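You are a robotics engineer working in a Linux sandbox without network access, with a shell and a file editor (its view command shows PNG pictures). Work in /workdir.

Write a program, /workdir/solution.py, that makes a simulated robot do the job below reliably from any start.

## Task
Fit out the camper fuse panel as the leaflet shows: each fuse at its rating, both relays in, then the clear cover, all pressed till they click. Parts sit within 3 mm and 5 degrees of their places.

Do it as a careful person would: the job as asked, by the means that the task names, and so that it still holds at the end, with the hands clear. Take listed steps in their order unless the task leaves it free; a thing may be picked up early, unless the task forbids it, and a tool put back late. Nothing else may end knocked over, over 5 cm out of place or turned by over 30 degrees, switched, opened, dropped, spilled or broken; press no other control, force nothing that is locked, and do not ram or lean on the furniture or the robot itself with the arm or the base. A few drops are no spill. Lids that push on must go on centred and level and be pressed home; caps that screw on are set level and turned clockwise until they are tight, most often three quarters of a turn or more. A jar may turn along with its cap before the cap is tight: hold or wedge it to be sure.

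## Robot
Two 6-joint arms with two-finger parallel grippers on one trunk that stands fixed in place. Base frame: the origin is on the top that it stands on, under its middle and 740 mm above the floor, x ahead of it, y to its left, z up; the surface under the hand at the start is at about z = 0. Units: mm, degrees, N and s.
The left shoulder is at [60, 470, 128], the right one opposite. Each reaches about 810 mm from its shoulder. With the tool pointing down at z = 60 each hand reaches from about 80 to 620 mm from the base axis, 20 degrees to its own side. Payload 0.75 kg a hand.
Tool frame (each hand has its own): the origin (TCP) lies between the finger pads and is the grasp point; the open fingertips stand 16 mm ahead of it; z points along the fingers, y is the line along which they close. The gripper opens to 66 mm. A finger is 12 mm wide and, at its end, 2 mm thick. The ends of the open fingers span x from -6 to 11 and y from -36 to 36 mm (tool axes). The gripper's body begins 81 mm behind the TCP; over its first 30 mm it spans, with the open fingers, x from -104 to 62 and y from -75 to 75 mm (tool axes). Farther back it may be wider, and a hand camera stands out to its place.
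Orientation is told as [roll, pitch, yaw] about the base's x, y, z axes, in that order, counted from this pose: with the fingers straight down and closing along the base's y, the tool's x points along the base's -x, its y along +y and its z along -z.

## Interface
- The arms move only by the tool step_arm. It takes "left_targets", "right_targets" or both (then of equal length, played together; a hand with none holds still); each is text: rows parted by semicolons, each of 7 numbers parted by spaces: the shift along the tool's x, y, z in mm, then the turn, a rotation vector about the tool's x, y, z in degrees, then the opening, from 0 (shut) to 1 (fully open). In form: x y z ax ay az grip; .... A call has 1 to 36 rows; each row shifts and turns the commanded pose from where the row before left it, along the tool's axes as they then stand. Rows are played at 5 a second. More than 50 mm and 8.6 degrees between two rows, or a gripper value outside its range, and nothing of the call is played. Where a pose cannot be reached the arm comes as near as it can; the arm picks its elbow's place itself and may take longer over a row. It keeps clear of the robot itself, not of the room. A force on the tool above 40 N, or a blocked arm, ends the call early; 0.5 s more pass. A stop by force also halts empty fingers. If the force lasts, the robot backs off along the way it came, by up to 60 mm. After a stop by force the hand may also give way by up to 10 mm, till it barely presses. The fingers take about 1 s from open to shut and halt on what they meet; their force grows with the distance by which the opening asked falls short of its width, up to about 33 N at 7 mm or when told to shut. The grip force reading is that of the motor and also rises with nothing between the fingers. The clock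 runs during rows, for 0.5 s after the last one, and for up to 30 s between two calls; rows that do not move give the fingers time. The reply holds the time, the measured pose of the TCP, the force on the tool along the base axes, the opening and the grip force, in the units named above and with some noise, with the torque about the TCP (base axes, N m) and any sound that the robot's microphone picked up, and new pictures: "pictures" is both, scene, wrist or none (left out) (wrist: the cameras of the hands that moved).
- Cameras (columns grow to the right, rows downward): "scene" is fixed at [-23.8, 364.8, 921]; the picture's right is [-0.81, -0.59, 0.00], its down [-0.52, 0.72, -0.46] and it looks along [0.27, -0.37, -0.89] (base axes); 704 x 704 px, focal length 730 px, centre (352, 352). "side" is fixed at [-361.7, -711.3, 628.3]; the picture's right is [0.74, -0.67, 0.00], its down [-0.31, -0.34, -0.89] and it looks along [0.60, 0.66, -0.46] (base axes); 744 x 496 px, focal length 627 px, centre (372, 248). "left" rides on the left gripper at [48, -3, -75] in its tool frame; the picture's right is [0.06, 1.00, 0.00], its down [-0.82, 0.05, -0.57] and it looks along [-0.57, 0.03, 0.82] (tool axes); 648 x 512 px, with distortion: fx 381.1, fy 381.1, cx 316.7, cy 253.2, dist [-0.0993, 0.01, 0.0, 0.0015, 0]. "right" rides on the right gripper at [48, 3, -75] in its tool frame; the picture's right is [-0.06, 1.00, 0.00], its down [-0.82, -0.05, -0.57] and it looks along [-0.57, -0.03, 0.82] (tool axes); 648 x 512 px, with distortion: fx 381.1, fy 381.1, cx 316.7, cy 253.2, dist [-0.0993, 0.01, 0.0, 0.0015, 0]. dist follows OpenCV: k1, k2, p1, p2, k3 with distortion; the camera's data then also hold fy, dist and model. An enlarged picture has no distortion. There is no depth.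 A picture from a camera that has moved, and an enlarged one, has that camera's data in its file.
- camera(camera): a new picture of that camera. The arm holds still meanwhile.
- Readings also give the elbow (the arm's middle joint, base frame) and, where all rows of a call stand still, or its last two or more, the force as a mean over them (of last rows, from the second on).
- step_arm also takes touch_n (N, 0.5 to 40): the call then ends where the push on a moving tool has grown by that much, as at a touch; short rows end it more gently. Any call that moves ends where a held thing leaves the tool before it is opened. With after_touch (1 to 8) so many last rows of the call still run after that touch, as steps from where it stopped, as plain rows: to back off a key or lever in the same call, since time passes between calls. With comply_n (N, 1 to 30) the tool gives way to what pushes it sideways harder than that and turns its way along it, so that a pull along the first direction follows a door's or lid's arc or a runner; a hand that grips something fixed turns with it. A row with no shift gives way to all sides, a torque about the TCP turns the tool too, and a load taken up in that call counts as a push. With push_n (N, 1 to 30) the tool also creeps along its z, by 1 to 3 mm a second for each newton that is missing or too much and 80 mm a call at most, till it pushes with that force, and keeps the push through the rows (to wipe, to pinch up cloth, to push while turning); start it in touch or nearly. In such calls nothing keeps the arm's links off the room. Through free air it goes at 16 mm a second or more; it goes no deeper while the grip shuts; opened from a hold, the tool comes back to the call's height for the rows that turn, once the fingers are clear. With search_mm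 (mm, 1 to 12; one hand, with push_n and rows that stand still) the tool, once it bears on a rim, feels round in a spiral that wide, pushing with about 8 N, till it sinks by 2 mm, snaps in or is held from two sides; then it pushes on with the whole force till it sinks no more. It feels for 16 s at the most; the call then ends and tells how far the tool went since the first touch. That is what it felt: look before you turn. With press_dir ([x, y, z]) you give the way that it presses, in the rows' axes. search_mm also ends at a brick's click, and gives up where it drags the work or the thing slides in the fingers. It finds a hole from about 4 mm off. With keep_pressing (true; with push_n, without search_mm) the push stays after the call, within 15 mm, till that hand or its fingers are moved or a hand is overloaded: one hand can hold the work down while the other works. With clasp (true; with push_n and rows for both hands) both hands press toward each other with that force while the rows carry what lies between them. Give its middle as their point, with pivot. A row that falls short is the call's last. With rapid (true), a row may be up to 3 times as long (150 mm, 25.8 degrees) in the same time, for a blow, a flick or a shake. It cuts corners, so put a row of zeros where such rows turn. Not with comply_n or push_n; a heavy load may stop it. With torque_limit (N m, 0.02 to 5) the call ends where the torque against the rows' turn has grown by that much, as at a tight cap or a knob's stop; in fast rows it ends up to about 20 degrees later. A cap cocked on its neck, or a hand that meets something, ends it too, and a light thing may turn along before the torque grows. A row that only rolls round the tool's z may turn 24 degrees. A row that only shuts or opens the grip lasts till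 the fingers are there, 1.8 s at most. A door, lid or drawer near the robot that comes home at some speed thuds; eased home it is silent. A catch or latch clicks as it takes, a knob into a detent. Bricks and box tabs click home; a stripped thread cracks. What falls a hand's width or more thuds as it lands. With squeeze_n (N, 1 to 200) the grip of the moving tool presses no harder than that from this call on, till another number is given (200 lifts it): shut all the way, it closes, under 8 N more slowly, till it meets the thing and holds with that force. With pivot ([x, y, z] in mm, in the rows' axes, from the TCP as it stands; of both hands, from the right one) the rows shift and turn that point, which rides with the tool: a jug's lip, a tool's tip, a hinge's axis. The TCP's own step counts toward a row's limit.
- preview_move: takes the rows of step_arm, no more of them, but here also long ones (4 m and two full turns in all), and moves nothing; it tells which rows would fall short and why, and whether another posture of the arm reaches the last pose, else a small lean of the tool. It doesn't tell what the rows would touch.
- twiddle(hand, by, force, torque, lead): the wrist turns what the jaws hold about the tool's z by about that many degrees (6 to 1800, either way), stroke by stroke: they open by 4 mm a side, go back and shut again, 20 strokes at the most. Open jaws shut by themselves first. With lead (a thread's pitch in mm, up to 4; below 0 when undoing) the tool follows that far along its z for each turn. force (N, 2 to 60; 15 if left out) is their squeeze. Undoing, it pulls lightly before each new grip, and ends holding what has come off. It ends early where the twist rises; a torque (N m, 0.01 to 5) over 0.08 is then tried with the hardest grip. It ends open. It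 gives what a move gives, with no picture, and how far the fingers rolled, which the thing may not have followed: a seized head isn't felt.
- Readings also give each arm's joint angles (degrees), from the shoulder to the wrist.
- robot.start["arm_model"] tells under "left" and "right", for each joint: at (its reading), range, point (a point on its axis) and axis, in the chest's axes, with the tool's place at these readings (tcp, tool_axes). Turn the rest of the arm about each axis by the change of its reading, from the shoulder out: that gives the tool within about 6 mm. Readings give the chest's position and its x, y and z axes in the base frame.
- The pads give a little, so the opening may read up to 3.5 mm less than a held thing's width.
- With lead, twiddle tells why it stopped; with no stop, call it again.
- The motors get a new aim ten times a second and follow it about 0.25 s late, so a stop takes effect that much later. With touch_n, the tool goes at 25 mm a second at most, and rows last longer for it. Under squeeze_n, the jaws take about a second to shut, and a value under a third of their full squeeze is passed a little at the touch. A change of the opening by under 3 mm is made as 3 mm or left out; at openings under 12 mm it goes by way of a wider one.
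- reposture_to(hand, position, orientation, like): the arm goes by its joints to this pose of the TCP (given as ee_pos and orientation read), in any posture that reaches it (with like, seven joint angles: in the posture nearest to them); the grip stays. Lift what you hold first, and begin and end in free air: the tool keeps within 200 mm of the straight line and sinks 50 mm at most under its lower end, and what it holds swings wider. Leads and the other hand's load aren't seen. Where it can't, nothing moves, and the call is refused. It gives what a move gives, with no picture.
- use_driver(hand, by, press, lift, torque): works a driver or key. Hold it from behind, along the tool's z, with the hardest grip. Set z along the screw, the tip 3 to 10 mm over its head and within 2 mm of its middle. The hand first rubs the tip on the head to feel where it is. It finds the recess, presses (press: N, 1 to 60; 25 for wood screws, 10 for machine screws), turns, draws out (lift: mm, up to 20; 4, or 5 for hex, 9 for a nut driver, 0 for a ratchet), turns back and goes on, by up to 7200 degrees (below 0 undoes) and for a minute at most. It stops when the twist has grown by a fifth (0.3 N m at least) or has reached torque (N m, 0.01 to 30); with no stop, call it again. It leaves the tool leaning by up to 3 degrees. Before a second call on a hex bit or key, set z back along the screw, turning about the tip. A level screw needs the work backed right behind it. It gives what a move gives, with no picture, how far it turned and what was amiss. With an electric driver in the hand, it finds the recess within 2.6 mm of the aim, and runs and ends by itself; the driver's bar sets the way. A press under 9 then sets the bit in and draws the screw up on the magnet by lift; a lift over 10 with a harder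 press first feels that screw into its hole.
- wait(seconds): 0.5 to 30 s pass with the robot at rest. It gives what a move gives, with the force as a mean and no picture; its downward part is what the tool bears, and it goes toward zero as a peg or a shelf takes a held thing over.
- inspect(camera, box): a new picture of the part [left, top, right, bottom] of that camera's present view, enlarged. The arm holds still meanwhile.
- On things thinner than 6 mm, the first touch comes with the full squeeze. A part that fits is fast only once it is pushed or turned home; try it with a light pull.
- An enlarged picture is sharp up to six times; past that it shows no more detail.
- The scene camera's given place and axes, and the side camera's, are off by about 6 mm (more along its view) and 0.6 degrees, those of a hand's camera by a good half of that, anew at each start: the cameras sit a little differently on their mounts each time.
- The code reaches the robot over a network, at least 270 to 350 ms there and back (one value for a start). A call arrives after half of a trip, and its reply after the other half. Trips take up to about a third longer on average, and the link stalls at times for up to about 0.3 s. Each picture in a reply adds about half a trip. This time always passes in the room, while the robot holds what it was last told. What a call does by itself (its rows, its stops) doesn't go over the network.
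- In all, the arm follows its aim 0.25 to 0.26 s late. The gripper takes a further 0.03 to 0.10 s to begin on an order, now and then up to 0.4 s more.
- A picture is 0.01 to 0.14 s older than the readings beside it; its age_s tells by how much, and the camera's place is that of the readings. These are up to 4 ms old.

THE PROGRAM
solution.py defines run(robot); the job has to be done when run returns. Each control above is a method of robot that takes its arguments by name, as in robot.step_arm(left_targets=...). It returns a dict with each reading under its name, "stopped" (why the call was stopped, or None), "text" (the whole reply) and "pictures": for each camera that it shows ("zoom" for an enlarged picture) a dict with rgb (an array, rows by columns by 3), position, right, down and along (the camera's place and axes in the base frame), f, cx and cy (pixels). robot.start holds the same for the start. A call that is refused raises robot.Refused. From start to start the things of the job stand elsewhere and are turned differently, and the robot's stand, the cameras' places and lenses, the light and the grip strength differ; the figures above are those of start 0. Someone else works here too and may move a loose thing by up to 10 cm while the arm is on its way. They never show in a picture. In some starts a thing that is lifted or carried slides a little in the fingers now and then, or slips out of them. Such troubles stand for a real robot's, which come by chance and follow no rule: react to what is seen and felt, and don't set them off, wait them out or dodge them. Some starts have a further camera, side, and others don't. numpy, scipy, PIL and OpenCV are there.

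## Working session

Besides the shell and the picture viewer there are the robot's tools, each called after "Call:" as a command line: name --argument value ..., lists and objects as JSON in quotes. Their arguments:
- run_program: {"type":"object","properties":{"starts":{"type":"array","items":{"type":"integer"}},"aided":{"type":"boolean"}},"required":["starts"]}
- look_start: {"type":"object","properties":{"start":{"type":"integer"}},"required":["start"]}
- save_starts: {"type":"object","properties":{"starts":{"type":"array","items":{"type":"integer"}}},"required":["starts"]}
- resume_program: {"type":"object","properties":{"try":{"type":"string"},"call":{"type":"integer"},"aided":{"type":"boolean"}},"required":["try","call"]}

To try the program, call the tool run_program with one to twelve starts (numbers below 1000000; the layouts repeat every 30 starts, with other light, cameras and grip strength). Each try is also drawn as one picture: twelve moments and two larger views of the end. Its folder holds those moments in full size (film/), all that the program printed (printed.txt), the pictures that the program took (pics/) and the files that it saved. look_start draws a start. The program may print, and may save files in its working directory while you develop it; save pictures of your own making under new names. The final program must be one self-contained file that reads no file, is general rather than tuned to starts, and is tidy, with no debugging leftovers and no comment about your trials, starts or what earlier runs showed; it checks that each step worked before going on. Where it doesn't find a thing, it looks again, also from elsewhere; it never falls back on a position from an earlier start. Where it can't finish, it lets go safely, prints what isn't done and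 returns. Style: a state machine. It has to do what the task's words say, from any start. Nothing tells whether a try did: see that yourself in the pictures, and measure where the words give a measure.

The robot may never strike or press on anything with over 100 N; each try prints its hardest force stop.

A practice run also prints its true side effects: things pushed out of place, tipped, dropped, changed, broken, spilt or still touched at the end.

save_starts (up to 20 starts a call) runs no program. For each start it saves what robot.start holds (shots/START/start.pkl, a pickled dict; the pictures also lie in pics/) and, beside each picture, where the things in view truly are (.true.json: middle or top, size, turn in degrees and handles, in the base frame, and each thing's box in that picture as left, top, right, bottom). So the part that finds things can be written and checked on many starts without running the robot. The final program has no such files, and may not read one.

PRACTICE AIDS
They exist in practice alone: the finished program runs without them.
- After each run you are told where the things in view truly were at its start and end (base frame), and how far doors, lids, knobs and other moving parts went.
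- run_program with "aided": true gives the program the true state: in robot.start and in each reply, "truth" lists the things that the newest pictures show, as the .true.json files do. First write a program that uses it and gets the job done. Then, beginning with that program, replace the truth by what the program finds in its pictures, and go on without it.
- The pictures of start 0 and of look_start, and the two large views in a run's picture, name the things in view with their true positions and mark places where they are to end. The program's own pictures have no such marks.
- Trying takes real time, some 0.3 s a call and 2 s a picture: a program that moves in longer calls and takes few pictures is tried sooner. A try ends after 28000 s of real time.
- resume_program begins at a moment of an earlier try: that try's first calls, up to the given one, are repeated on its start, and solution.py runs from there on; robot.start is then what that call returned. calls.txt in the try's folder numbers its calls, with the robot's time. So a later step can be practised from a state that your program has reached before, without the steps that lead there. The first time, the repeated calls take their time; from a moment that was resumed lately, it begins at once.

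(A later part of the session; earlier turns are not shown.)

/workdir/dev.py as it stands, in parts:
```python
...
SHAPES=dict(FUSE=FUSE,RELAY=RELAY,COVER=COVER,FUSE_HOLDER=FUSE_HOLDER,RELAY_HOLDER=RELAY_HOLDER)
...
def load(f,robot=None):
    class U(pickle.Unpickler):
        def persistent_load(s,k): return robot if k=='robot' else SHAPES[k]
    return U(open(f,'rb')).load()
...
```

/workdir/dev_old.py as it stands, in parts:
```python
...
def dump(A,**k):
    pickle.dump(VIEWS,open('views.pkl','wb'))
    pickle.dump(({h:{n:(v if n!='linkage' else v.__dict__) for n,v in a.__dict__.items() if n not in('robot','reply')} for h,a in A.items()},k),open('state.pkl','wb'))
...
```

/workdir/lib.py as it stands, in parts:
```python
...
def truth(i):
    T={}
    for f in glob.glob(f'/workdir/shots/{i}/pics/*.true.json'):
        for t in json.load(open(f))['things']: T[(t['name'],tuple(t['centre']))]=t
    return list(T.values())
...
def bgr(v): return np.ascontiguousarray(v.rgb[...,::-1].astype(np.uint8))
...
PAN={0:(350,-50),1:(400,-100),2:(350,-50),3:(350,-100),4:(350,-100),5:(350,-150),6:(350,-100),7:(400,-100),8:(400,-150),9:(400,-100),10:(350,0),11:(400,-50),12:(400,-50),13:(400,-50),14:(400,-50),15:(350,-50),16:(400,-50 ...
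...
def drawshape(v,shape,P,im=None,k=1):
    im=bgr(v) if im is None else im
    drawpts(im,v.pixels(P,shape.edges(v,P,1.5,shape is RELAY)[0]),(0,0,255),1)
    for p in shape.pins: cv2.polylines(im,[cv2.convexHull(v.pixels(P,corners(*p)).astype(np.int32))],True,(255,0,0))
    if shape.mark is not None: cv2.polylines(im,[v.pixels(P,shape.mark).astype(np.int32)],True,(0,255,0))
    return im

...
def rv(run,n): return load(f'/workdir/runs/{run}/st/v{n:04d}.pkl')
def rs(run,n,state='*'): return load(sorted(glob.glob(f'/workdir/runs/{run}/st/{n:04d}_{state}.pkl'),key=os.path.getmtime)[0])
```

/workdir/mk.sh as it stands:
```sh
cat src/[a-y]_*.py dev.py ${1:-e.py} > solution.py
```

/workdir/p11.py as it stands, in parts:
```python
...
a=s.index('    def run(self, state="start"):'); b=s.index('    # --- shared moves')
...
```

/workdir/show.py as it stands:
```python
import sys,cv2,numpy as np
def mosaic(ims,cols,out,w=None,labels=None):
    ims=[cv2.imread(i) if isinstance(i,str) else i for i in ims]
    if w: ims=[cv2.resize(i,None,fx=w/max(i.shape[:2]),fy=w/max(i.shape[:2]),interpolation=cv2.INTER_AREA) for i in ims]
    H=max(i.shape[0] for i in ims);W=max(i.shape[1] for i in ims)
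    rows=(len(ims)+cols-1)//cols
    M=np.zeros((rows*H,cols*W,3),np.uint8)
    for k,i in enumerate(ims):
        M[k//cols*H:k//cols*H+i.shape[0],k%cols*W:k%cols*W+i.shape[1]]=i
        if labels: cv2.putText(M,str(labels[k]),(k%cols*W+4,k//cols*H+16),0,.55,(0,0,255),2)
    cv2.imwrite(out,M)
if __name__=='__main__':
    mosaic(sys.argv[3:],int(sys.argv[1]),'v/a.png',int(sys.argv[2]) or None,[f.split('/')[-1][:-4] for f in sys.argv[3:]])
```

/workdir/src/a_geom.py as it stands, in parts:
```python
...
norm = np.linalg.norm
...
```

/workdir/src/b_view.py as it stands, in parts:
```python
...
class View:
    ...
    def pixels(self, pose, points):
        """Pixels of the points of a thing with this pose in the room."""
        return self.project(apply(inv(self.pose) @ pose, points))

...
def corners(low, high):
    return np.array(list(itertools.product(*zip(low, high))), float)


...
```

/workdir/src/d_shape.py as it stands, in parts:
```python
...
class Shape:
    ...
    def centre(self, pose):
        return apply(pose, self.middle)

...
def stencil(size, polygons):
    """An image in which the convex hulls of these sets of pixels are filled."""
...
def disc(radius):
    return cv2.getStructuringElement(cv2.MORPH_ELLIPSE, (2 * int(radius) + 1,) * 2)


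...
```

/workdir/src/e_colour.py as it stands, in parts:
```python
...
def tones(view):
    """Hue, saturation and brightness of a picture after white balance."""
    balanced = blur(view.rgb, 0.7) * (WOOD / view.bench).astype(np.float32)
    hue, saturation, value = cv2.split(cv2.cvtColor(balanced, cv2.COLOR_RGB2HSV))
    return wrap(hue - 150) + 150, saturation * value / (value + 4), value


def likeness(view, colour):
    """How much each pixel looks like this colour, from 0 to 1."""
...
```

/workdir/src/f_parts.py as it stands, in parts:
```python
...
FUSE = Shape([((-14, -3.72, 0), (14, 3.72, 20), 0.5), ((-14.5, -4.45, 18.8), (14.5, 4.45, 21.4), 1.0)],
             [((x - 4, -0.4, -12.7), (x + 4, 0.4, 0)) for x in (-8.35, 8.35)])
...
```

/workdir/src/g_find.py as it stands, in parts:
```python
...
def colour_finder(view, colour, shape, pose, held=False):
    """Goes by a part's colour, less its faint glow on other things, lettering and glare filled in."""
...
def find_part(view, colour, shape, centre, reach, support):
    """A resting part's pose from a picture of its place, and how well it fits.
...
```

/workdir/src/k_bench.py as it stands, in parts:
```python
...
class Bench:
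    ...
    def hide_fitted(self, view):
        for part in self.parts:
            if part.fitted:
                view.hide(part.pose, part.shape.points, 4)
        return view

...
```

View /workdir/runs/054_start108/film.png

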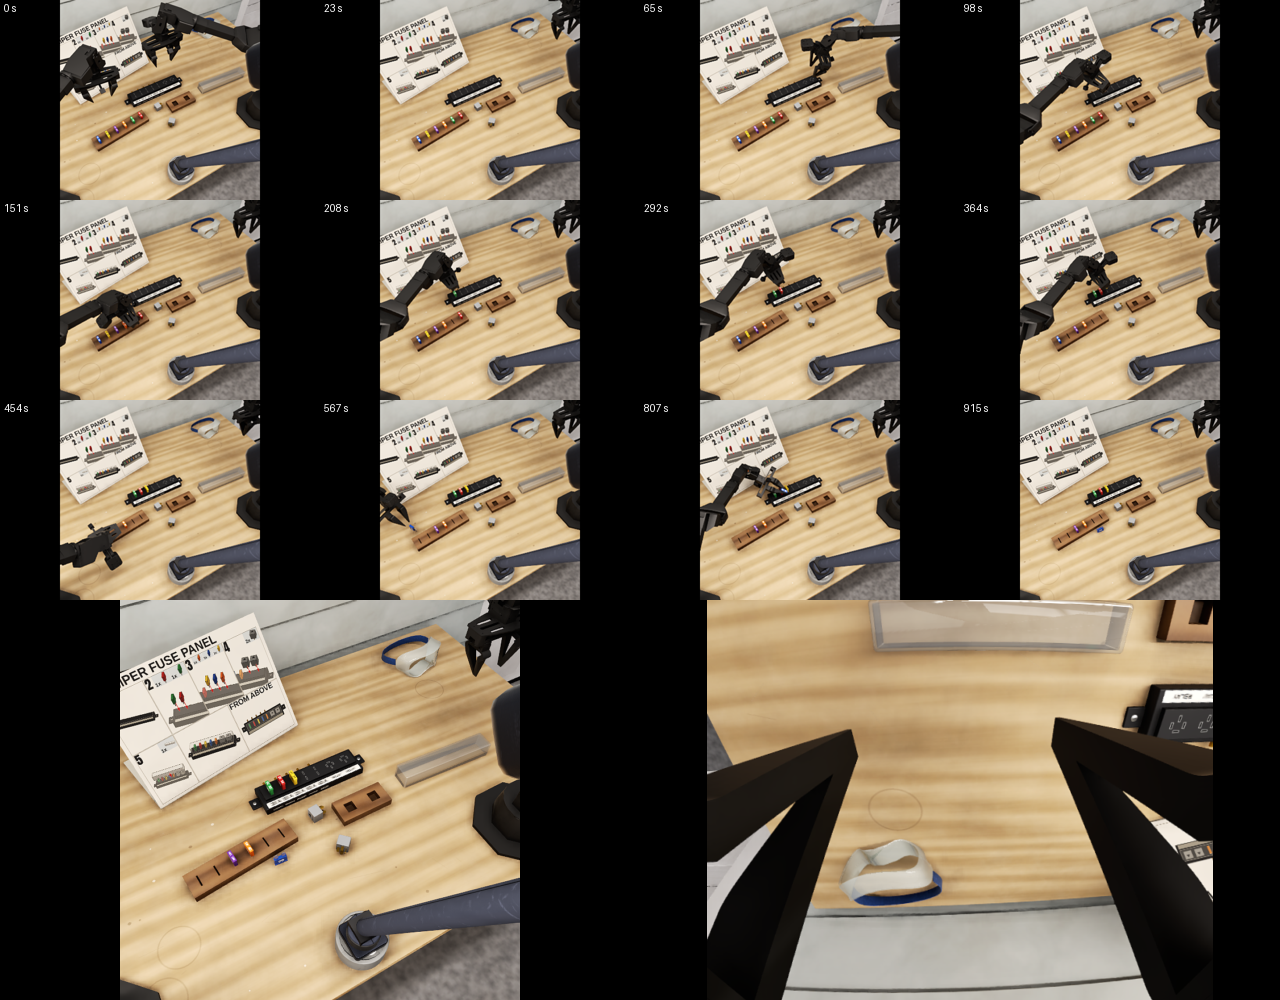

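```bash
cd /workdir && cp solution.py final_v1.py && : > e.py && sh mk.sh && tail -3 solution.py
```

```text
    return job,state
def run(robot):
    spy=Spy(robot); install(spy); Job(spy).run()
```

Call:
run_program --starts '[108,103,107]' --aided true

```text
start 108: the program ran to its end; ended at 1493 s after 613 calls; force stops 1, the hardest at 40 N; side effects: none; picture: runs/055_start108/film.png
truly, at the start (base frame, mm): blue blade fuse middle [264.0, 228.0, 24.0], turned -84.0 degrees; yellow blade fuse middle [268.0, 189.0, 24.0], turned -84.0 degrees; orange blade fuse middle [277.0, 109.0, 24.0], turned -84.0 degrees; green blade fuse middle [282.0, 69.0, 24.0], turned -84.0 degrees; red blade fuse middle [286.0, 30.0, 24.0], turned -84.0 degrees; cube relay middle [197.0, -77.0, 14.0], turned 137.0 degrees; cube relay middle [301.0, -70.0, 14.0], turned -82.0 degrees; clear fuse cover middle [284.0, -422.0, 20.0], turned -93.0 degrees; purple blade fuse middle [273.0, 149.0, 24.0], turned -84.0 degrees; fuse holder middle [275.0, 129.0, 10.0], turned -84.0 degrees; relay holder middle [275.0, -175.0, 10.0], turned -90.0 degrees; leaflet middle [632.0, 60.0, 133.0], turned -77.0 degrees
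truly, at the end (base frame, mm): blue blade fuse middle [492.0, -65.0, 4.0], turned 134.0 degrees; yellow blade fuse middle [400.0, -59.0, 34.0], turned 90.0 degrees; orange blade fuse middle [400.0, -121.0, 34.0], turned 90.0 degrees; green blade fuse middle [400.0, 3.0, 34.0], turned -90.0 degrees; red blade fuse middle [400.0, -28.0, 35.0], turned -90.0 degrees; cube relay middle [197.0, -77.0, 14.0], turned 137.0 degrees; cube relay middle [301.0, -70.0, 14.0], turned -82.0 degrees; clear fuse cover middle [284.0, -422.0, 20.0], turned -93.0 degrees; relay holder middle [275.0, -175.0, 10.0], turned -90.0 degrees; purple blade fuse middle [273.0, 149.0, 24.0], turned -84.0 degrees; fuse holder middle [276.0, 129.0, 10.0], turned -84.0 degrees
Not done: 60 A fuse
Not done: first relay
Not done: second relay
Not done: cover

start 103: the program ran to its end; ended at 900 s after 436 calls; force stops 0; side effects: none; picture: runs/055_start103/film.png
truly, at the start (base frame, mm): blue blade fuse middle [317.0, 240.0, 24.0], turned -98.0 degrees; yellow blade fuse middle [312.0, 200.0, 24.0], turned -98.0 degrees; orange blade fuse middle [301.0, 121.0, 24.0], turned -98.0 degrees; green blade fuse middle [296.0, 81.0, 24.0], turned -98.0 degrees; red blade fuse middle [291.0, 41.0, 24.0], turned -98.0 degrees; cube relay middle [141.0, -96.0, 14.0], turned -89.0 degrees; cube relay middle [256.0, -237.0, 14.0], turned -28.0 degrees; clear fuse cover middle [493.0, -367.0, 20.0], turned -19.0 degrees; relay holder middle [275.0, -125.0, 10.0], turned -90.0 degrees; purple blade fuse middle [306.0, 160.0, 24.0], turned -98.0 degrees; fuse holder middle [304.0, 141.0, 10.0], turned -98.0 degrees; leaflet middle [602.0, 63.0, 133.0], turned -99.0 degrees
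truly, at the end (base frame, mm): blue blade fuse middle [400.0, -40.0, 34.0], turned -90.0 degrees; yellow blade fuse middle [400.0, -9.0, 34.0], turned -90.0 degrees; orange blade fuse middle [400.0, -71.0, 34.0], turned -90.0 degrees; green blade fuse middle [400.0, 53.0, 34.0], turned -90.0 degrees; red blade fuse middle [400.0, 22.0, 34.0], turned -90.0 degrees; cube relay middle [400.0, -150.0, 37.0], turned -90.0 degrees; cube relay middle [400.0, -110.0, 37.0], turned -90.0 degrees; clear fuse cover middle [400.0, -50.0, 42.0], turned -90.0 degrees; purple blade fuse middle [306.0, 161.0, 24.0], turned -98.0 degrees; safety goggles middle [670.0, -550.0, 37.0], turned -76.0 degrees; fuse holder middle [304.0, 141.0, 10.0], turned -98.0 degrees; relay holder middle [275.0, -125.0, 10.0], turned -90.0 degrees

start 107: the program ran to its end; ended at 1137 s after 515 calls; force stops 0; side effects: none; picture: runs/055_start107/film.png
truly, at the start (base frame, mm): blue blade fuse middle [224.0, 287.0, 24.0], turned -79.0 degrees; yellow blade fuse middle [231.0, 248.0, 24.0], turned -79.0 degrees; orange blade fuse middle [247.0, 170.0, 24.0], turned -79.0 degrees; green blade fuse middle [255.0, 130.0, 24.0], turned -79.0 degrees; red blade fuse middle [263.0, 91.0, 24.0], turned -79.0 degrees; cube relay middle [241.0, 24.0, 14.0], turned 99.0 degrees; cube relay middle [333.0, -198.0, 14.0], turned -125.0 degrees; clear fuse cover middle [357.0, -319.0, 20.0], turned 163.0 degrees; relay holder middle [275.0, -75.0, 10.0], turned -90.0 degrees; purple blade fuse middle [239.0, 209.0, 24.0], turned -79.0 degrees; fuse holder middle [243.0, 189.0, 10.0], turned -79.0 degrees; leaflet middle [609.0, 56.0, 133.0], turned -103.0 degrees
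truly, at the end (base frame, mm): blue blade fuse middle [400.0, 10.0, 34.0], turned -90.0 degrees; yellow blade fuse middle [400.0, 41.0, 35.0], turned -90.0 degrees; orange blade fuse middle [400.0, -21.0, 34.0], turned 90.0 degrees; green blade fuse middle [400.0, 103.0, 35.0], turned 90.0 degrees; red blade fuse middle [400.0, 72.0, 35.0], turned 90.0 degrees; cube relay middle [400.0, -60.0, 37.0], turned -90.0 degrees; cube relay middle [400.0, -100.0, 37.0], turned -90.0 degrees; clear fuse cover middle [400.0, 0.0, 42.0], turned 90.0 degrees; purple blade fuse middle [239.0, 209.0, 24.0], turned -79.0 degrees; fuse holder middle [243.0, 189.0, 10.0], turned -79.0 degrees; safety goggles middle [670.0, -500.0, 37.0], turned -76.0 degrees
```

```bash
cd /workdir; python sm.py 055 | cut -c1-900; sed -n '/locate 60 A/,$p' runs/055_start108/log.txt | grep -v "^       [fF]" | cut -c1-200 | head -90
```

```text
== 055_start103
30 A fuse t=0: STA0 SUR5 CAL24 LOC41 q.89 l0>0/0.0 PIC43 INS54 seek(-0.4,0.3,z6.7) PRE69 short snap h-0.6/F26
50 A fuse t=196: LOC89 q.91 l10>10/0.1 PIC91 short INS103 seek(-0.2,0.4,z6.9) PRE117 snap h-0.8/F26
20 A fuse t=266: LOC133 q.92 l-10>-10/0.2 PIC135 slip(1d,4mm) INS146 seek(0.0,0.2,z5.9) PRE161 snap h-0.4/F28
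60 A fuse t=362: LOC185 q.88 l20>20/0.6 PIC187 INS200 seek(-1.0,0.3,z6.3) PRE210 snap h-1.2/F25
40 A fuse t=437: LOC222 q.93 l28>28/1.1 PIC224 short INS239 t/o slip(7d,1mm) seek(-0.5,1.9,z4.5) PRE257 snap h-0.3/F25
first relay t=541: LOC272 q.92 r45>-45/2.5 PIC274 INS286 t/o seek(-0.1,-0.7,z4.9) PRE301 snap h-0.2/F25
second relay t=641: LOC317 q.69 r-35>55/2.7 PIC319 short slip(18d,3mm) PUT332 slip(0d,3mm) SET335 LOC347 q.76 r45>-45/2.5 PIC349 INS364 seek(-0.2,-0.3,z7.3) PRE378 snap h-0.1/F26
cover t=815: LOC396 q.89 r0>0/0.0 PIC398 q.92 INS412 snap seek(-1.4,0.7,z3.0) PRE423 h-0.4/F22
 t=892: FIN435 LEA435
== 055_start107
30 A fuse t=0: STA0 SUR5 CAL24 LOC41 q.89 l0>0/0.0 PIC43 INS58 t/o seek(1.5,0.8,z3.4) PRE73 snap h0.0/F23
50 A fuse t=229: LOC88 q.89 l0>0/0.0 PIC90 INS105 t/o seek(1.8,0.9,z4.6) PRE120 snap h-0.0/F23
20 A fuse t=331: LOC135 q.92 l0>0/0.0 PIC137 INS148 seek(1.1,-1.7,z4.8) PRE163 snap h-0.3/F26
60 A fuse t=431: LOC183 q.79 l-10>-10/0.1 PIC185 INS196 t/o seek(0.7,-1.3,z4.0) PRE211 short snap h-0.2/F23
40 A fuse t=524: LOC228 q.83 l20>20/0.5 PIC230 INS245 seek(1.8,0.2,z5.6) PRE257 snap h-1.3/F25
first relay t=614: LOC274 q.77 l0>0/4.6S PIC276 short SET293 LOC305 q.85 r-35>55/3.1 PIC307 short slip(14d,3mm) PUT323 slip(4d,1mm) SET326 LOC338 q.73 r55>-35/2.7 PIC340 INS353 t/o seek(0.3,0.7,z4.7) short PRE368 snap h-0.1/F23
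second relay t=871: LOC383 q.84 r0>0/4.0S PIC385 short SET399 LOC415 q.79 r45>-45/2.5 PIC417 short INS433 seek(1.1,0.8,z6.5) PRE447 snap h-0.4/F25
cover t=1026: LOC465 q.83 r-10>-10/0.1 PIC467 q.82 slip(1d,3mm) INS481 t/o seek(0.6,4.4,z-1.5) PRE498 short snap h0.1/F26
 t=1129: FIN514 LEA514
== 055_start108
30 A fuse t=0: STA0 SUR5 CAL24 short LOC42 q.86 l-10>-10/0.1 PIC44 INS56 seek(-0.3,0.6,z4.7) PRE67 snap h0.5/F23
50 A fuse t=203: LOC85 q.73 l20>20/0.5 PIC87 INS100 slip(5d,1mm) seek(0.3,-0.0,z5.1) PRE113 snap h-0.0/F26
20 A fuse t=291: LOC129 q.89 l28>28/1.0 PIC131 slip(4d,1mm) INS144 t/o seek(-0.2,-0.9,z5.3) short PRE164 snap h-0.5/F23
60 A fuse t=416: LOC181 q.70 l-35>55/8.0 PIC184 slip(15d,7mm) PUT193 SET196 LOC207 q.00 LOC209 q.00 SUR211 LOC230 q.00 LOC233 q.00 LOC235 q.00 LOC238 q.00 SUR240 LOC259 q.00 LOC261 q.00 LOC263 q.00 LOC266 q.00 SUR268 LOC287 q.00 LOC289 q.00 LOC291 q.00 LOC295 q.57 r45>-45/2.5 PIC297 !again LOC299 q.67 DRA301 PUT301
40 A fuse t=719: LOC301 q.89 r20>20/0.7 PIC304 short INS321 seek(0.4,-0.8,z7.7) PRE334 snap h-0.8/F25
60 A fuse t=828: LOC355 q.00 LOC357 q.00 SUR359 LOC378 q.47 LOC380 q.00 LOC382 q.00 LOC385 q.25 LOC387 STOP short <<EXC Halted ['locate:2123', 'go_to_view:1993', 'go:1951', 'travel:1821'] [ 608.22 -603.99  >> REC391 SUR392 short LOC414 q.00 LOC416 q.00 LOC418 q.00 LOC421 q.00 SUR423 short LOC443 q.00 LOC445 q.00 LOC447 q.00 LOC450 q.00 SUR452 short LOC472 q.00 LOC474 q.00 LOC476 q.00 LOC479 q.00 SUR481 short LOC501 q.00 LOC503 q.61 l-35>55/16.0 PIC505 slip(4d,1mm) INS520 t/o slip(1d,5mm) seek(8.4,1.4,z12.7) PUT531 INS531 t/o slip(2d,3mm) seek(4.2,-0.5,z14.3) PUT543 INS543 slip(3d,4mm) seek(1.5,1.0,z11.2) PUT560 INS560 t/o slip(6d,9mm) seek(-11.4,-2.1,z12.5) short PUT575 INS575 t/o slip(2d,5mm) seek(-6.8,0.9,z12.0) PUT585 INS585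 t/o seek(1.6,-5.3,z11.0) short PUT599 INS599 t/o slip(7d,7mm) seek(7.7,-3.5,z9.9) PUT611 FIN611 LEA611 <<Not done: 60 A fuse>> <<Not done: first relay>> <<Not don
[181] t=416 locate 60 A fuse right
     find_part v184 q=0.70 [261.28 231.19  34.5 ] up [-1. -0.  0.] moved [-1.22 -1.31  4.5 ]
[184] t=426 plan 60 A fuse left
     plan left -35 > 55 open 22 cost 8.0 final cpu 0.1
[184] t=426 pick 60 A fuse left
     find_again v187 q=0.37 fill=0.59 [ 1.14 -0.    0.    0.02 -0.87 -3.2 ]
     settle [-0.05 -0.5  -0.03] [-0.05 -0.5  -0.03] F [-0.5 -0.7  5.2]
     grip 7.2 25.9
     find_held v191 q=0.60 w=7.2 [ -0.   -14.79  -0.77   7.21   0.26   1.07]
[192] t=447 carry 60 A fuse left
     find_held v193 q=0.62 w=7.2 [ 0.   -1.72  0.78 -0.84  0.04  0.97]
[193] t=447 put_aside 60 A fuse left
     find_held v196 q=0.49 w=7.2 [ 0.   -0.13 -0.29  1.69  0.01 -0.97]
[196] t=463 set_down 60 A fuse left
     touch 7 [-0.14  0.05 -0.44] F [ 0.2 -1.1  3.1] rot [-1.62  0.58 -0.55]
[207] t=480 locate 60 A fuse left
     find_part v209 q=0.00 [337.22 238.16  23.41] up [0. 0. 1.] moved [-2.78 -1.84  0.01]
[209] t=486 locate 60 A fuse left
     find_part v211 q=0.00 [336.86 239.65  21.34] up [0. 0. 1.] moved [-3.14 -0.35 -2.06]
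[211] t=491 survey 60 A fuse left
[230] t=526 read 60 A fuse right
     leaflet [ 12.   631.89  62.56] holders [array([  6., 270., 135.]), array([   0. ,  272.5, -175. ])] [('blue', array([335., 238.]), 1), ('orange', array([280., 112.]), 1), ('grey', array([200., -7
[230] t=526 locate 60 A fuse right
     find_part v233 q=0.00 [335.38 240.19  30.41] up [0. 0. 1.] moved [0.38 2.69 0.41]
[233] t=542 locate 60 A fuse left
     find_part v235 q=0.00 [334.16 240.19  28.1 ] up [0. 0. 1.] moved [-0.84  2.69 -1.9 ]
[235] t=548 locate 60 A fuse left
     find_part v238 q=0.00 [ 679.66 -527.45   45.56] up [0. 0. 1.] moved [19.66 -9.95 15.56]
[238] t=559 locate 60 A fuse right
     find_part v240 q=0.00 [ 661.08 -516.63   30.54] up [0. 0. 1.] moved [1.08 0.87 0.54]
[240] t=565 survey 60 A fuse right
[259] t=602 read 60 A fuse left
     leaflet [ 12.   631.89  62.56] holders [array([  6. , 270. , 132.5]), array([   0. ,  272.5, -175. ])] [('blue', array([332., 240.]), 1), ('orange', array([280., 112.]), 1), ('grey', array([198.,
[259] t=602 locate 60 A fuse left
     find_part v261 q=0.00 [337.89 241.64  33.81] up [0. 0. 1.] moved [5.39 1.64 3.81]
[261] t=613 locate 60 A fuse left
     find_part v263 q=0.00 [333.17 240.04  30.  ] up [0. 0. 1.] moved [0.67 0.04 0.  ]
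[263] t=620 locate 60 A fuse left
     find_part v266 q=0.00 [ 661.08 -517.33   28.45] up [0. 0. 1.] moved [-1.42  0.17 -1.55]
[266] t=631 locate 60 A fuse right
     find_part v268 q=0.00 [ 684.56 -531.4    45.21] up [0. 0. 1.] moved [ 22.06 -13.9   15.21]
[268] t=636 survey 60 A fuse right
[287] t=674 read 60 A fuse left
     leaflet [ 12.   631.89  62.56] holders [array([  6. , 270. , 132.5]), array([   0. ,  272.5, -175. ])] [('blue', array([335., 238.]), 1), ('orange', array([270., 110.]), 1), ('grey', array([200.,
[287] t=674 locate 60 A fuse left
     find_part v289 q=0.00 [338.78 240.49  33.04] up [0. 0. 1.] moved [3.78 2.99 3.04]
[289] t=685 locate 60 A fuse left
     find_part v291 q=0.00 [336.27 233.21  24.88] up [0. 0. 1.] moved [ 1.27 -4.29 -5.12]
[291] t=690 locate 60 A fuse left
     find_part v295 q=0.00 [ 677.84 -524.32   51.16] up [0. 0. 1.] moved [17.84 -6.82 21.16]
[295] t=706 locate 60 A fuse right
     find_part v297 q=0.57 [ 687.17 -532.69    4.45] up [-0. -1.  0.] moved [ 27.17 -15.19 -25.55]
[297] t=710 plan 60 A fuse right
     plan right 45 > -45 open 43 cost 2.5 final cpu 0.0
[297] t=710 pick 60 A fuse right
     find_again v299 q=0.00 fill=-0.05 None
[299] t=716 locate 60 A fuse right
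     find_part v301 q=0.67 [ 666.2  -564.37    9.63] up [-0.26 -0.96 -0.06] moved [-20.97 -31.69   5.18]
[301] t=719 plan 60 A fuse right
[301] t=719 drag 60 A fuse right
[301] t=719 put_off 60 A fuse right
[301] t=719 next_part 60 A fuse right
[301] t=719 locate 40 A fuse right
     find_part v304 q=0.89 [273.81 111.27  30.7 ] up [0. 0. 1.] moved [3.81 1.27 0.7 ]
[304] t=732 plan 40 A fuse right
     plan right 20 > 20 open 43 cost 0.7 final cpu 0.1
[304] t=732 pick 40 A fuse right
     find_again v306 q=0.84 fill=0.47 [ 0.   -0.   -0.11 -0.85  0.03 -0.07]
     SHORT [ 1.24 -4.28 -3.21] [ 2.95 -0.28 -2.32] F [ 6.  12.5  0.5]
     settle [ 2.56 -1.63 -0.81] [ 1.37 -0.34  0.19] F [ 1.6  4.1 -1.9]
     grip 27.7 26.1
     find_held v316 q=0.71 w=27.7 [ 0.33 -0.5  -0.19  0.58 -0.25  0.98]
[317] t=756 carry 40 A fuse right
     find_held v318 q=0.73 w=27.7 [ 0.95 -0.34  0.38 -0.07 -0.3  -0.72]
     find_held v321 q=0.78 w=27.7 [-1.13 -0.29  0.5   0.22  0.09  0.12]
[321] t=772 insert 40 A fuse right
     panel here v322 (3, array([-0.16, -0.31,  0.12,  0.11,  0.23, -0.24]))
     touch 7 [0.34 0.71 0.28] F [ 2.8  2.8 -2.2] rot [ 0.73 -0.33 -0.08]
   !! 330 step ['the right tool went : [-0.7, -4.2, -6.3]', 'stopped in row 3 (right hand): it sank and bears again, or is held from two sides; ']
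     find_held v331 q=0.78 w=27.7 [ 2.45  0.44  0.36 -0.12  0.82  0.81]
     SEEK [ 5.26 -1.75  0.64 -0.01 -1.98  7.67] tip [ 0.4  -0.83 -4.97]
[334] t=797 press 40 A fuse right
     touch 12 [-0.59  1.2  -0.53] F [2.7 4.  6. ] rot [ 1.55 -1.47  0.25]
   !! 352 step ['heard: snap']
     PRESS height -0.7757281458479142 clicked True
[355] t=828 next_part 40 A fuse right
[355] t=828 locate 60 A fuse right
     find_part v357 q=0.00 [ 677.06 -527.25    1.13] up [0. 0. 1.] moved [10.87 37.12 -8.5 ]
[357] t=834 locate 60 A fuse right
     find_part v359 q=0.00 [ 674.98 -553.48   11.66] up [0. 0. 1.] moved [ 8.78 10.9   2.03]
```

```bash
cd /workdir && cat > t80.py <<'E'
from lib import *
run='055_start108'
top=[];bot=[]
for n in (184,187,209,211,233,235):
    v=rv(run,n); im=cv2.resize(bgr(v),(260,260)); like=likeness(v,'blue')
    top.append(im); bot.append(cv2.cvtColor(cv2.resize((like*255).astype(np.uint8),(260,260)),cv2.COLOR_GRAY2BGR))
    h,s,val=tones(v); c=np.array(v.grey.shape)//2; m=(h>180)&(h<260)
    print(n,v.grey.shape,v.bench,m.sum(),[np.percentile(x[m],(10,50,90)).round(2) for x in (h,s,val)] if m.any() else None)
cv2.imwrite('v/a.png',np.vstack([np.hstack(top),np.hstack(bot)]))
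E
python t80.py
```

```text
184 (513, 648) [1.   0.85 0.63] 7926 [array([217.32, 221.4 , 247.8 ]), array([0.14, 0.67, 0.8 ]), array([145.24, 214.08, 247.28])]
187 (513, 648) [1.   0.85 0.63] 13664 [array([215.39, 217.7 , 242.92]), array([0.19, 0.71, 0.76]), array([169.93, 231.03, 254.03])]
209 (513, 648) [1.   0.85 0.63] 6709 [array([220.86, 224.27, 247.14]), array([0.32, 0.68, 0.88]), array([ 74.59, 164.69, 178.7 ])]
211 (513, 648) [1.   0.85 0.63] 7017 [array([218.81, 224.76, 249.03]), array([0.3 , 0.61, 0.79]), array([ 75.93, 169.93, 199.61])]
233 (513, 648) [1.   0.85 0.63] 4519 [array([217.79, 218.48, 235.36]), array([0.38, 0.8 , 0.81]), array([160.43, 200.14, 203.42])]
235 (513, 648) [1.   0.85 0.63] 6130 [array([219.23, 221.83, 248.23]), array([0.3 , 0.71, 0.8 ]), array([154.04, 215.51, 219.33])]
```

View /workdir/v/a.png

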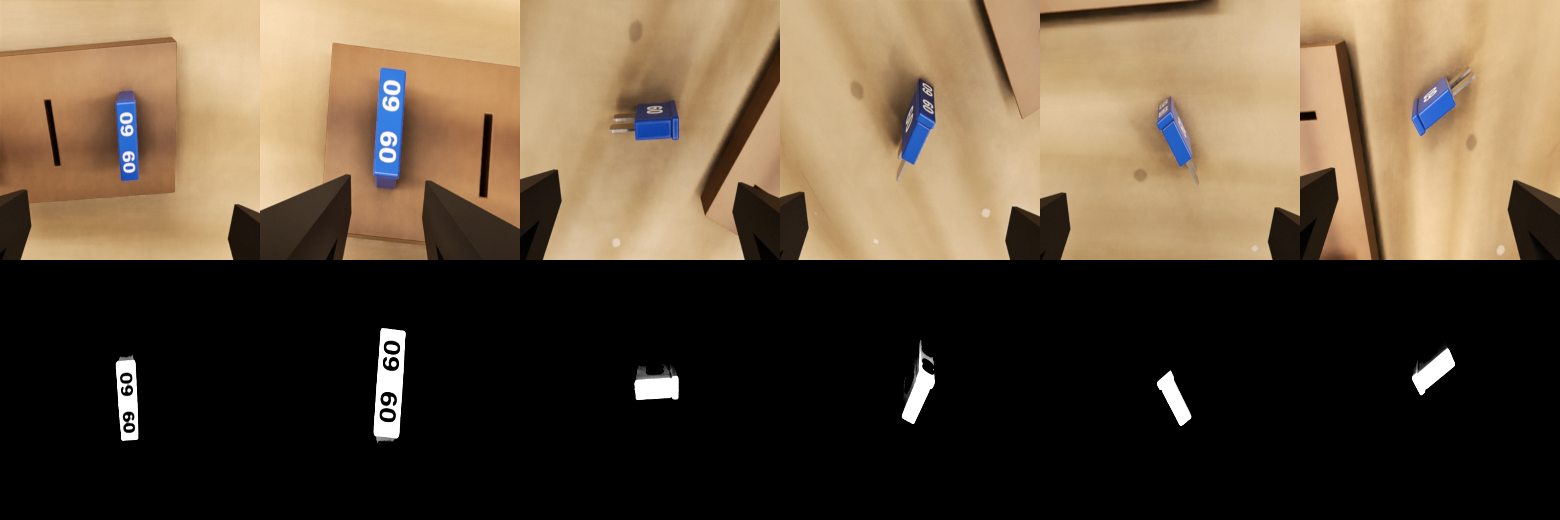

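```bash
cd /workdir && cat reg.py | head -50; ls -la reg.pkl; nproc; ls runs | sed 's/_start.*//' | uniq -c | tail -22 | tr '\n' ' '; cat > t80.py <<'E'
from lib import *
run='055_start108'
for n,pts in ((184,[(320,175),(320,185),(320,170),(320,160),(280,250),(450,250)]),(209,[(335,200),(300,205),(360,215),(330,250),(330,160),(330,300)]),(211,[(318,235),(312,260),(365,185),(290,200),(400,300)]),(233,[(345,235),(350,250),(380,250)]),(235,[(330,200),(350,175),(300,180)])):
    v=rv(run,n); h,s,val=tones(v)
    print(n,[(v.rgb[y,x].astype(int).tolist(),int(h[y,x]),round(float(s[y,x]),2)) for x,y in pts])
d=[max(norm(np.array(t['centre'][:2])-PAN[i]) for t in truth(i) if 'blade' in t['name'] or 'cube' in t['name']) for i in range(30)]
print(np.sort(d).round())
print([(t['name'],np.array(t['centre'][:2])-PAN[i],t['size']) for i in (0,15,16) for t in truth(i) if not any(k in t['name'] for k in('fuse','relay','leaflet'))])
E
python t80.py
```

```text
"""dataset of finder calls: (kind, run, view number, colour, shape name, prior pose/hold, extra)"""
from lib import *
import re
def dataset(runs):
    out=[]
    for r in runs:
        f=f'runs/{r}/log.txt' if os.path.exists(f'runs/{r}/log.txt') else f'runs/{r}/printed.txt'
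        lines=open(f).read().split('\n'); states=[(i,int(m[1]),m[2]) for i,l in enumerate(lines) for m in [re.match(r'\[(\d+)\] t=\d+ (\w+)',l)] if m]
        for k,(i,n,s) in enumerate(states[:-1]):
            body=lines[i+1:states[k+1][0]]
            calls=[(m[1],int(m[2]),l) for l in body for m in [re.match(r'\s+(find_part|find_again|find_held) v(\d+)',l)] if m]
            if not calls: continue
            try: j,_=rs(r,n,s); j2,_=rs(r,*states[k+1][1:])
            except Exception as e: continue
            p=j.part; sh=[a for a,b in SHAPES.items() if b is p.shape][0]
            for kind,vn,l in calls:
                if kind=='find_part': out.append((kind,r,vn,p.colour,sh,p.pose,(n,j2.part.pose)))
                elif kind=='find_again': out.append((kind,r,vn,p.colour,sh,p.pose,None))
                elif j2.grip is not None and l is calls[-1][2]: out.append((kind,r,vn,p.colour,sh,j2.grip.hold,None))
                elif j.grip is not None: out.append((kind,r,vn,p.colour,sh,j.grip.hold,None))
    return out
if __name__=='__main__':
    D=dataset([os.path.basename(x) for a in sys.argv[1:] for x in sorted(glob.glob(f'runs/{a}_*'))])
    pickle.dump(D,open('reg.pkl','wb')); print(collections.Counter((d[0],d[4]) for d in D))
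-rw-r--r-- 1 agent agent 439778 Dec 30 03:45 reg.pkl
2
      1 034       1 035       8 036       1 037       1 038       1 039       6 040       8 041       8 042       1 043       1 044       1 045       1 046       1 047       1 048       1 049      12 050       8 051      10 052       1 053      12 054       3 055 184 [([159, 117, 87], 22, 0.42), ([88, 75, 115], 257, 0.36), ([171, 128, 93], 25, 0.43), ([184, 141, 101], 27, 0.42), ([100, 69, 49], 22, 0.47), ([165, 126, 84], 29, 0.46)]
209 [([91, 69, 50], 26, 0.42), ([66, 52, 50], -2, 0.2), ([49, 49, 73], 241, 0.34), ([20, 69, 167], 220, 0.87), ([137, 105, 72], 29, 0.44), ([171, 138, 100], 30, 0.39)]
211 [([125, 111, 99], 22, 0.16), ([79, 71, 81], 274, 0.15), ([122, 113, 117], 300, 0.07), ([102, 77, 51], 28, 0.46), ([206, 178, 137], 33, 0.31)]
233 [([201, 189, 193], 304, 0.06), ([196, 182, 188], 299, 0.07), ([179, 148, 110], 30, 0.35)]
235 [([69, 99, 182], 225, 0.59), ([121, 117, 165], 244, 0.31), ([151, 116, 86], 26, 0.4)]
[254. 258. 261. 261. 274. 281. 282. 284. 284. 285. 295. 297. 300. 302. 302. 305. 308. 311. 315. 317. 318. 322. 324. 325. 328. 332. 334. 337. 355. 359.]
[]
```

```bash
cd /workdir && python reg.py 040 041 042 050 051 052 053 055 && cat > t81.py <<'E'
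from lib import *
D=pickle.load(open('reg.pkl','rb')); tag=sys.argv[1]; cols=sys.argv[2].split(','); part=int(sys.argv[3]); out={}
cv2.setNumThreads(1)
S=[d for d in D if d[0]=='find_part' and d[3] in cols]
for kind,r,vn,col,sh,prior,(n,after) in S[part::2]:
    try: j,_=rs(r,n,'locate'); v=rv(r,vn)
    except Exception as e: continue
    shape=SHAPES[sh]; v=j.bench.hide_fitted(v)
    pose,q=find_part(v,col,shape,shape.centre(prior),28,j.bench.support)
    out[r,vn]=(col,pose,q)
pickle.dump(out,open(f'v/{tag}{part}.pkl','wb'))
E
export OMP_NUM_THREADS=1 OPENBLAS_NUM_THREADS=1; time (python t81.py old blue,green,red,yellow,orange 0 & python t81.py old blue,green,red,yellow,orange 1; wait)
python - <<'E'
import pickle,numpy as np,collections
o={**pickle.load(open('/workdir/v/old0.pkl','rb')),**pickle.load(open('/workdir/v/old1.pkl','rb'))}
for c in ('green','red','yellow','blue','orange'):
    q=np.array([x[2] for x in o.values() if x[0]==c]); print(c,len(q),(q<0.1).sum(),np.percentile(q[q>0.1],(5,15,50,85)).round(2),'on end',[(k,round(x[2],2)) for k,x in o.items() if x[0]==c and abs(x[1][2,0])>0.9])
E
```

```text
Counter({('find_held', 'FUSE'): 1421, ('find_held', 'RELAY'): 857, ('find_part', 'FUSE'): 661, ('find_again', 'FUSE'): 488, ('find_held', 'COVER'): 402, ('find_part', 'RELAY'): 325, ('find_again', 'RELAY'): 258, ('find_again', 'COVER'): 146})
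green 132 19 [0.47 0.65 0.75 0.88] on end [(('042_start28', 98), np.float64(0.68)), (('042_start28', 132), np.float64(0.33)), (('051_start34', 636), np.float64(0.42)), (('051_start36', 101), np.float64(0.61)), (('052_start31', 61), np.float64(0.46)), (('051_start34', 566), np.float64(0.49)), (('051_start36', 80), np.float64(0.36))]
red 120 4 [0.65 0.7  0.82 0.91] on end []
yellow 134 18 [0.62 0.71 0.86 0.92] on end []
blue 168 50 [0.43 0.58 0.72 0.84] on end [(('040_start21', 444), np.float64(0.55)), (('055_start108', 184), np.float64(0.7)), (('055_start108', 505), np.float64(0.61)), (('040_start17', 427), np.float64(0.52)), (('040_start21', 413), np.float64(0.67)), (('040_start21', 440), np.float64(0.64)), (('040_start21', 466), np.float64(0.69)), (('040_start21', 476), np.float64(0.57)), (('040_start21', 502), np.float64(0.72)), (('040_start21', 512), np.float64(0.59)), (('040_start21', 538), np.float64(0.67)), (('051_start32', 312), np.float64(0.76)), (('055_start108', 380), np.float64(0.47))]
orange 107 11 [0.72 0.75 0.86 0.91] on end [(('040_start18', 432), np.float64(0.79)), (('042_start27', 245), np.float64(0.84))]
real	5m32.810s
user	10m13.396s
sys	0m38.487s
```

```bash
cd /workdir && cat > t82.py <<'E'
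from lib import *
tag,col,lo,hi=sys.argv[1],sys.argv[2],float(sys.argv[3]),float(sys.argv[4])
o={**pickle.load(open(f'v/{tag}0.pkl','rb')),**pickle.load(open(f'v/{tag}1.pkl','rb'))}
S=sorted([(x[2],k,x[1]) for k,x in o.items() if x[0]==col and lo<x[2]<hi],key=lambda t:t[0])
S=S[::max(1,len(S)//16)][:16]; T=[]
for q,(r,n),P in S:
    v=rv(r,n); like=colour_finder(v,col,FUSE,P).image; c=v.pixels(P,FUSE.middle).astype(int); c=np.clip(c,110,v.size-110)
    cut=lambda im:cv2.resize(im[c[1]-110:c[1]+110,c[0]-110:c[0]+110],(170,170))
    a=cut(bgr(v)); b=cut(drawshape(v,FUSE,P,cv2.cvtColor((like*200).astype(np.uint8),cv2.COLOR_GRAY2BGR)))
    cv2.putText(b,f'{r[1:3]}_{r[9:]} {n} {q:.2f}',(2,12),0,0.42,(0,255,255)); T.append(np.vstack([a,b]))
T+=[np.zeros_like(T[0])]*(16-len(T))
cv2.imwrite(f'v/{col}.png',np.vstack([np.hstack(T[:8]),np.hstack(T[8:])]))
E
python t82.py old blue 0.1 0.7; python t82.py old green 0.1 0.7
```

```text
(no output)
```

View /workdir/v/blue.png

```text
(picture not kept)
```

View /workdir/v/green.png

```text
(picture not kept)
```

```bash
cd /workdir && cat > t83.py <<'E'
from lib import *
o={**pickle.load(open('v/old0.pkl','rb')),**pickle.load(open('v/old1.pkl','rb'))}
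for col,HB in(('green',[20,35,42,48,54,60,66,72,80,90,110,140,170,200]),('blue',[170,200,215,230,240,250,260,270,285,300,315,331,350,380])):
    I=[];O=[]
    for (r,n),(c,P,q) in o.items():
        if c!=col or q<0.6 or P[0,3]>600: continue
        v=rv(r,n); h,s,val=tones(v); 
        if col=='blue': h=np.where(h<100,h+360,h)
        ppm=v.focal[0]/norm(FUSE.centre(P)-v.pose[:3,3])
        body=stencil(v.size,[v.pixels(P,corners(b[0],b[1])) for b in FUSE.boxes])
        ins=(cv2.erode(body,disc(0.7*ppm))>0)&(v.hidden==0); out=(cv2.dilate(body,disc(4*ppm))>cv2.dilate(body,disc(0.8*ppm)))&(v.hidden==0)
        ins&=val>35; out&=val>35
        I.append(np.c_[h[ins],s[ins]][::5]); O.append(np.c_[h[out],s[out]][::5])
    I,O=np.vstack(I),np.vstack(O); SB=[0,.04,.08,.12,.16,.22,.3,.4,.55,1.01]
    a=np.histogram2d(*I.T,[HB,SB])[0]; b=np.histogram2d(*O.T,[HB,SB])[0]
    print(col,'sat',SB,len(I),len(O))
    for i in range(len(a)): print(f'{HB[i]:4d}',' '.join(f'{int(x/10):5d}/{int(y/10):<5d}' for x,y in zip(a[i],b[i])))
E
python t83.py
```

```text
green sat [0, 0.04, 0.08, 0.12, 0.16, 0.22, 0.3, 0.4, 0.55, 1.01] 231338 149261
  20    38/18      140/131     234/133     156/75       19/25        0/56        1/3892      1/8280      0/644  
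  35    22/4       117/33      124/84      107/19       17/4         1/7         1/390       0/199       0/19   
  42    23/4        62/10       59/28       51/5        11/1         1/0         1/4         1/9         0/0    
  48    20/3        46/5        47/14       36/1        11/0         2/0         1/2         2/5         0/1    
  54    17/2        40/5        31/8        29/1        13/0         3/0         1/1         1/3         2/1    
  60    16/1        35/3        27/2        24/0        13/0         4/0         2/1         2/2         4/3    
  66    16/1        30/2        32/1        25/0        15/0        10/0         5/1         5/1         4/5    
  72    14/2        43/2        45/1        32/1        27/0        22/0        19/1        26/2        13/3    
  80    17/2        43/3        47/1        60/0        44/1        24/0        45/0       109/4       132/0    
  90    22/6        77/9        98/3        86/1       118/2        74/3        42/1       262/6      1327/0    
 110    16/10       49/16       90/0       109/0       205/0       401/2       632/9      2350/22    14144/73   
 140    14/18       33/2        42/0        22/0        13/0         5/0         0/0         4/0         1/0    
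 170    32/18       33/0         8/1         0/0         0/0         0/0         0/0         0/0         0/0    
blue sat [0, 0.04, 0.08, 0.12, 0.16, 0.22, 0.3, 0.4, 0.55, 1.01] 217243 149077
 170    15/17        3/0         3/0         1/0         2/0        16/0         0/0         0/0         0/0    
 200    22/26       20/16       15/5        10/4        10/0        20/0        52/0        99/0       464/0    
 215    19/19      114/53      108/49      112/23      174/1       277/0       438/0       928/1     14523/2    
 230    22/10       95/55       88/16       58/2        59/3        56/2        93/13      482/10      614/0    
 240    22/14       65/27       52/5        31/1        34/1        39/1        73/28      125/0         0/0    
 250    22/19       47/13       33/2        16/1        14/1        17/2        17/9         0/0         0/0    
 260    27/23       45/5        19/1         7/0         6/2         6/2         1/1         0/0         0/0    
 270    42/26       43/2        11/0         4/1         3/3         1/2         0/0         0/0         0/0    
 285    50/16       27/0         4/0         3/1         0/1         0/0         0/0         0/0         0/0    
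 300    47/19       22/0         2/0         2/1         0/1         0/0         0/0         0/0         0/0    
 315    70/29       38/1         3/0         2/2         1/1         0/0         0/0         0/0         0/0    
 331    79/57       68/5         6/1         2/2         0/3         0/1         0/0         0/0         0/0    
 350    95/49      325/52      119/20       10/5         4/8         1/17        0/287       0/253       0/0    
```

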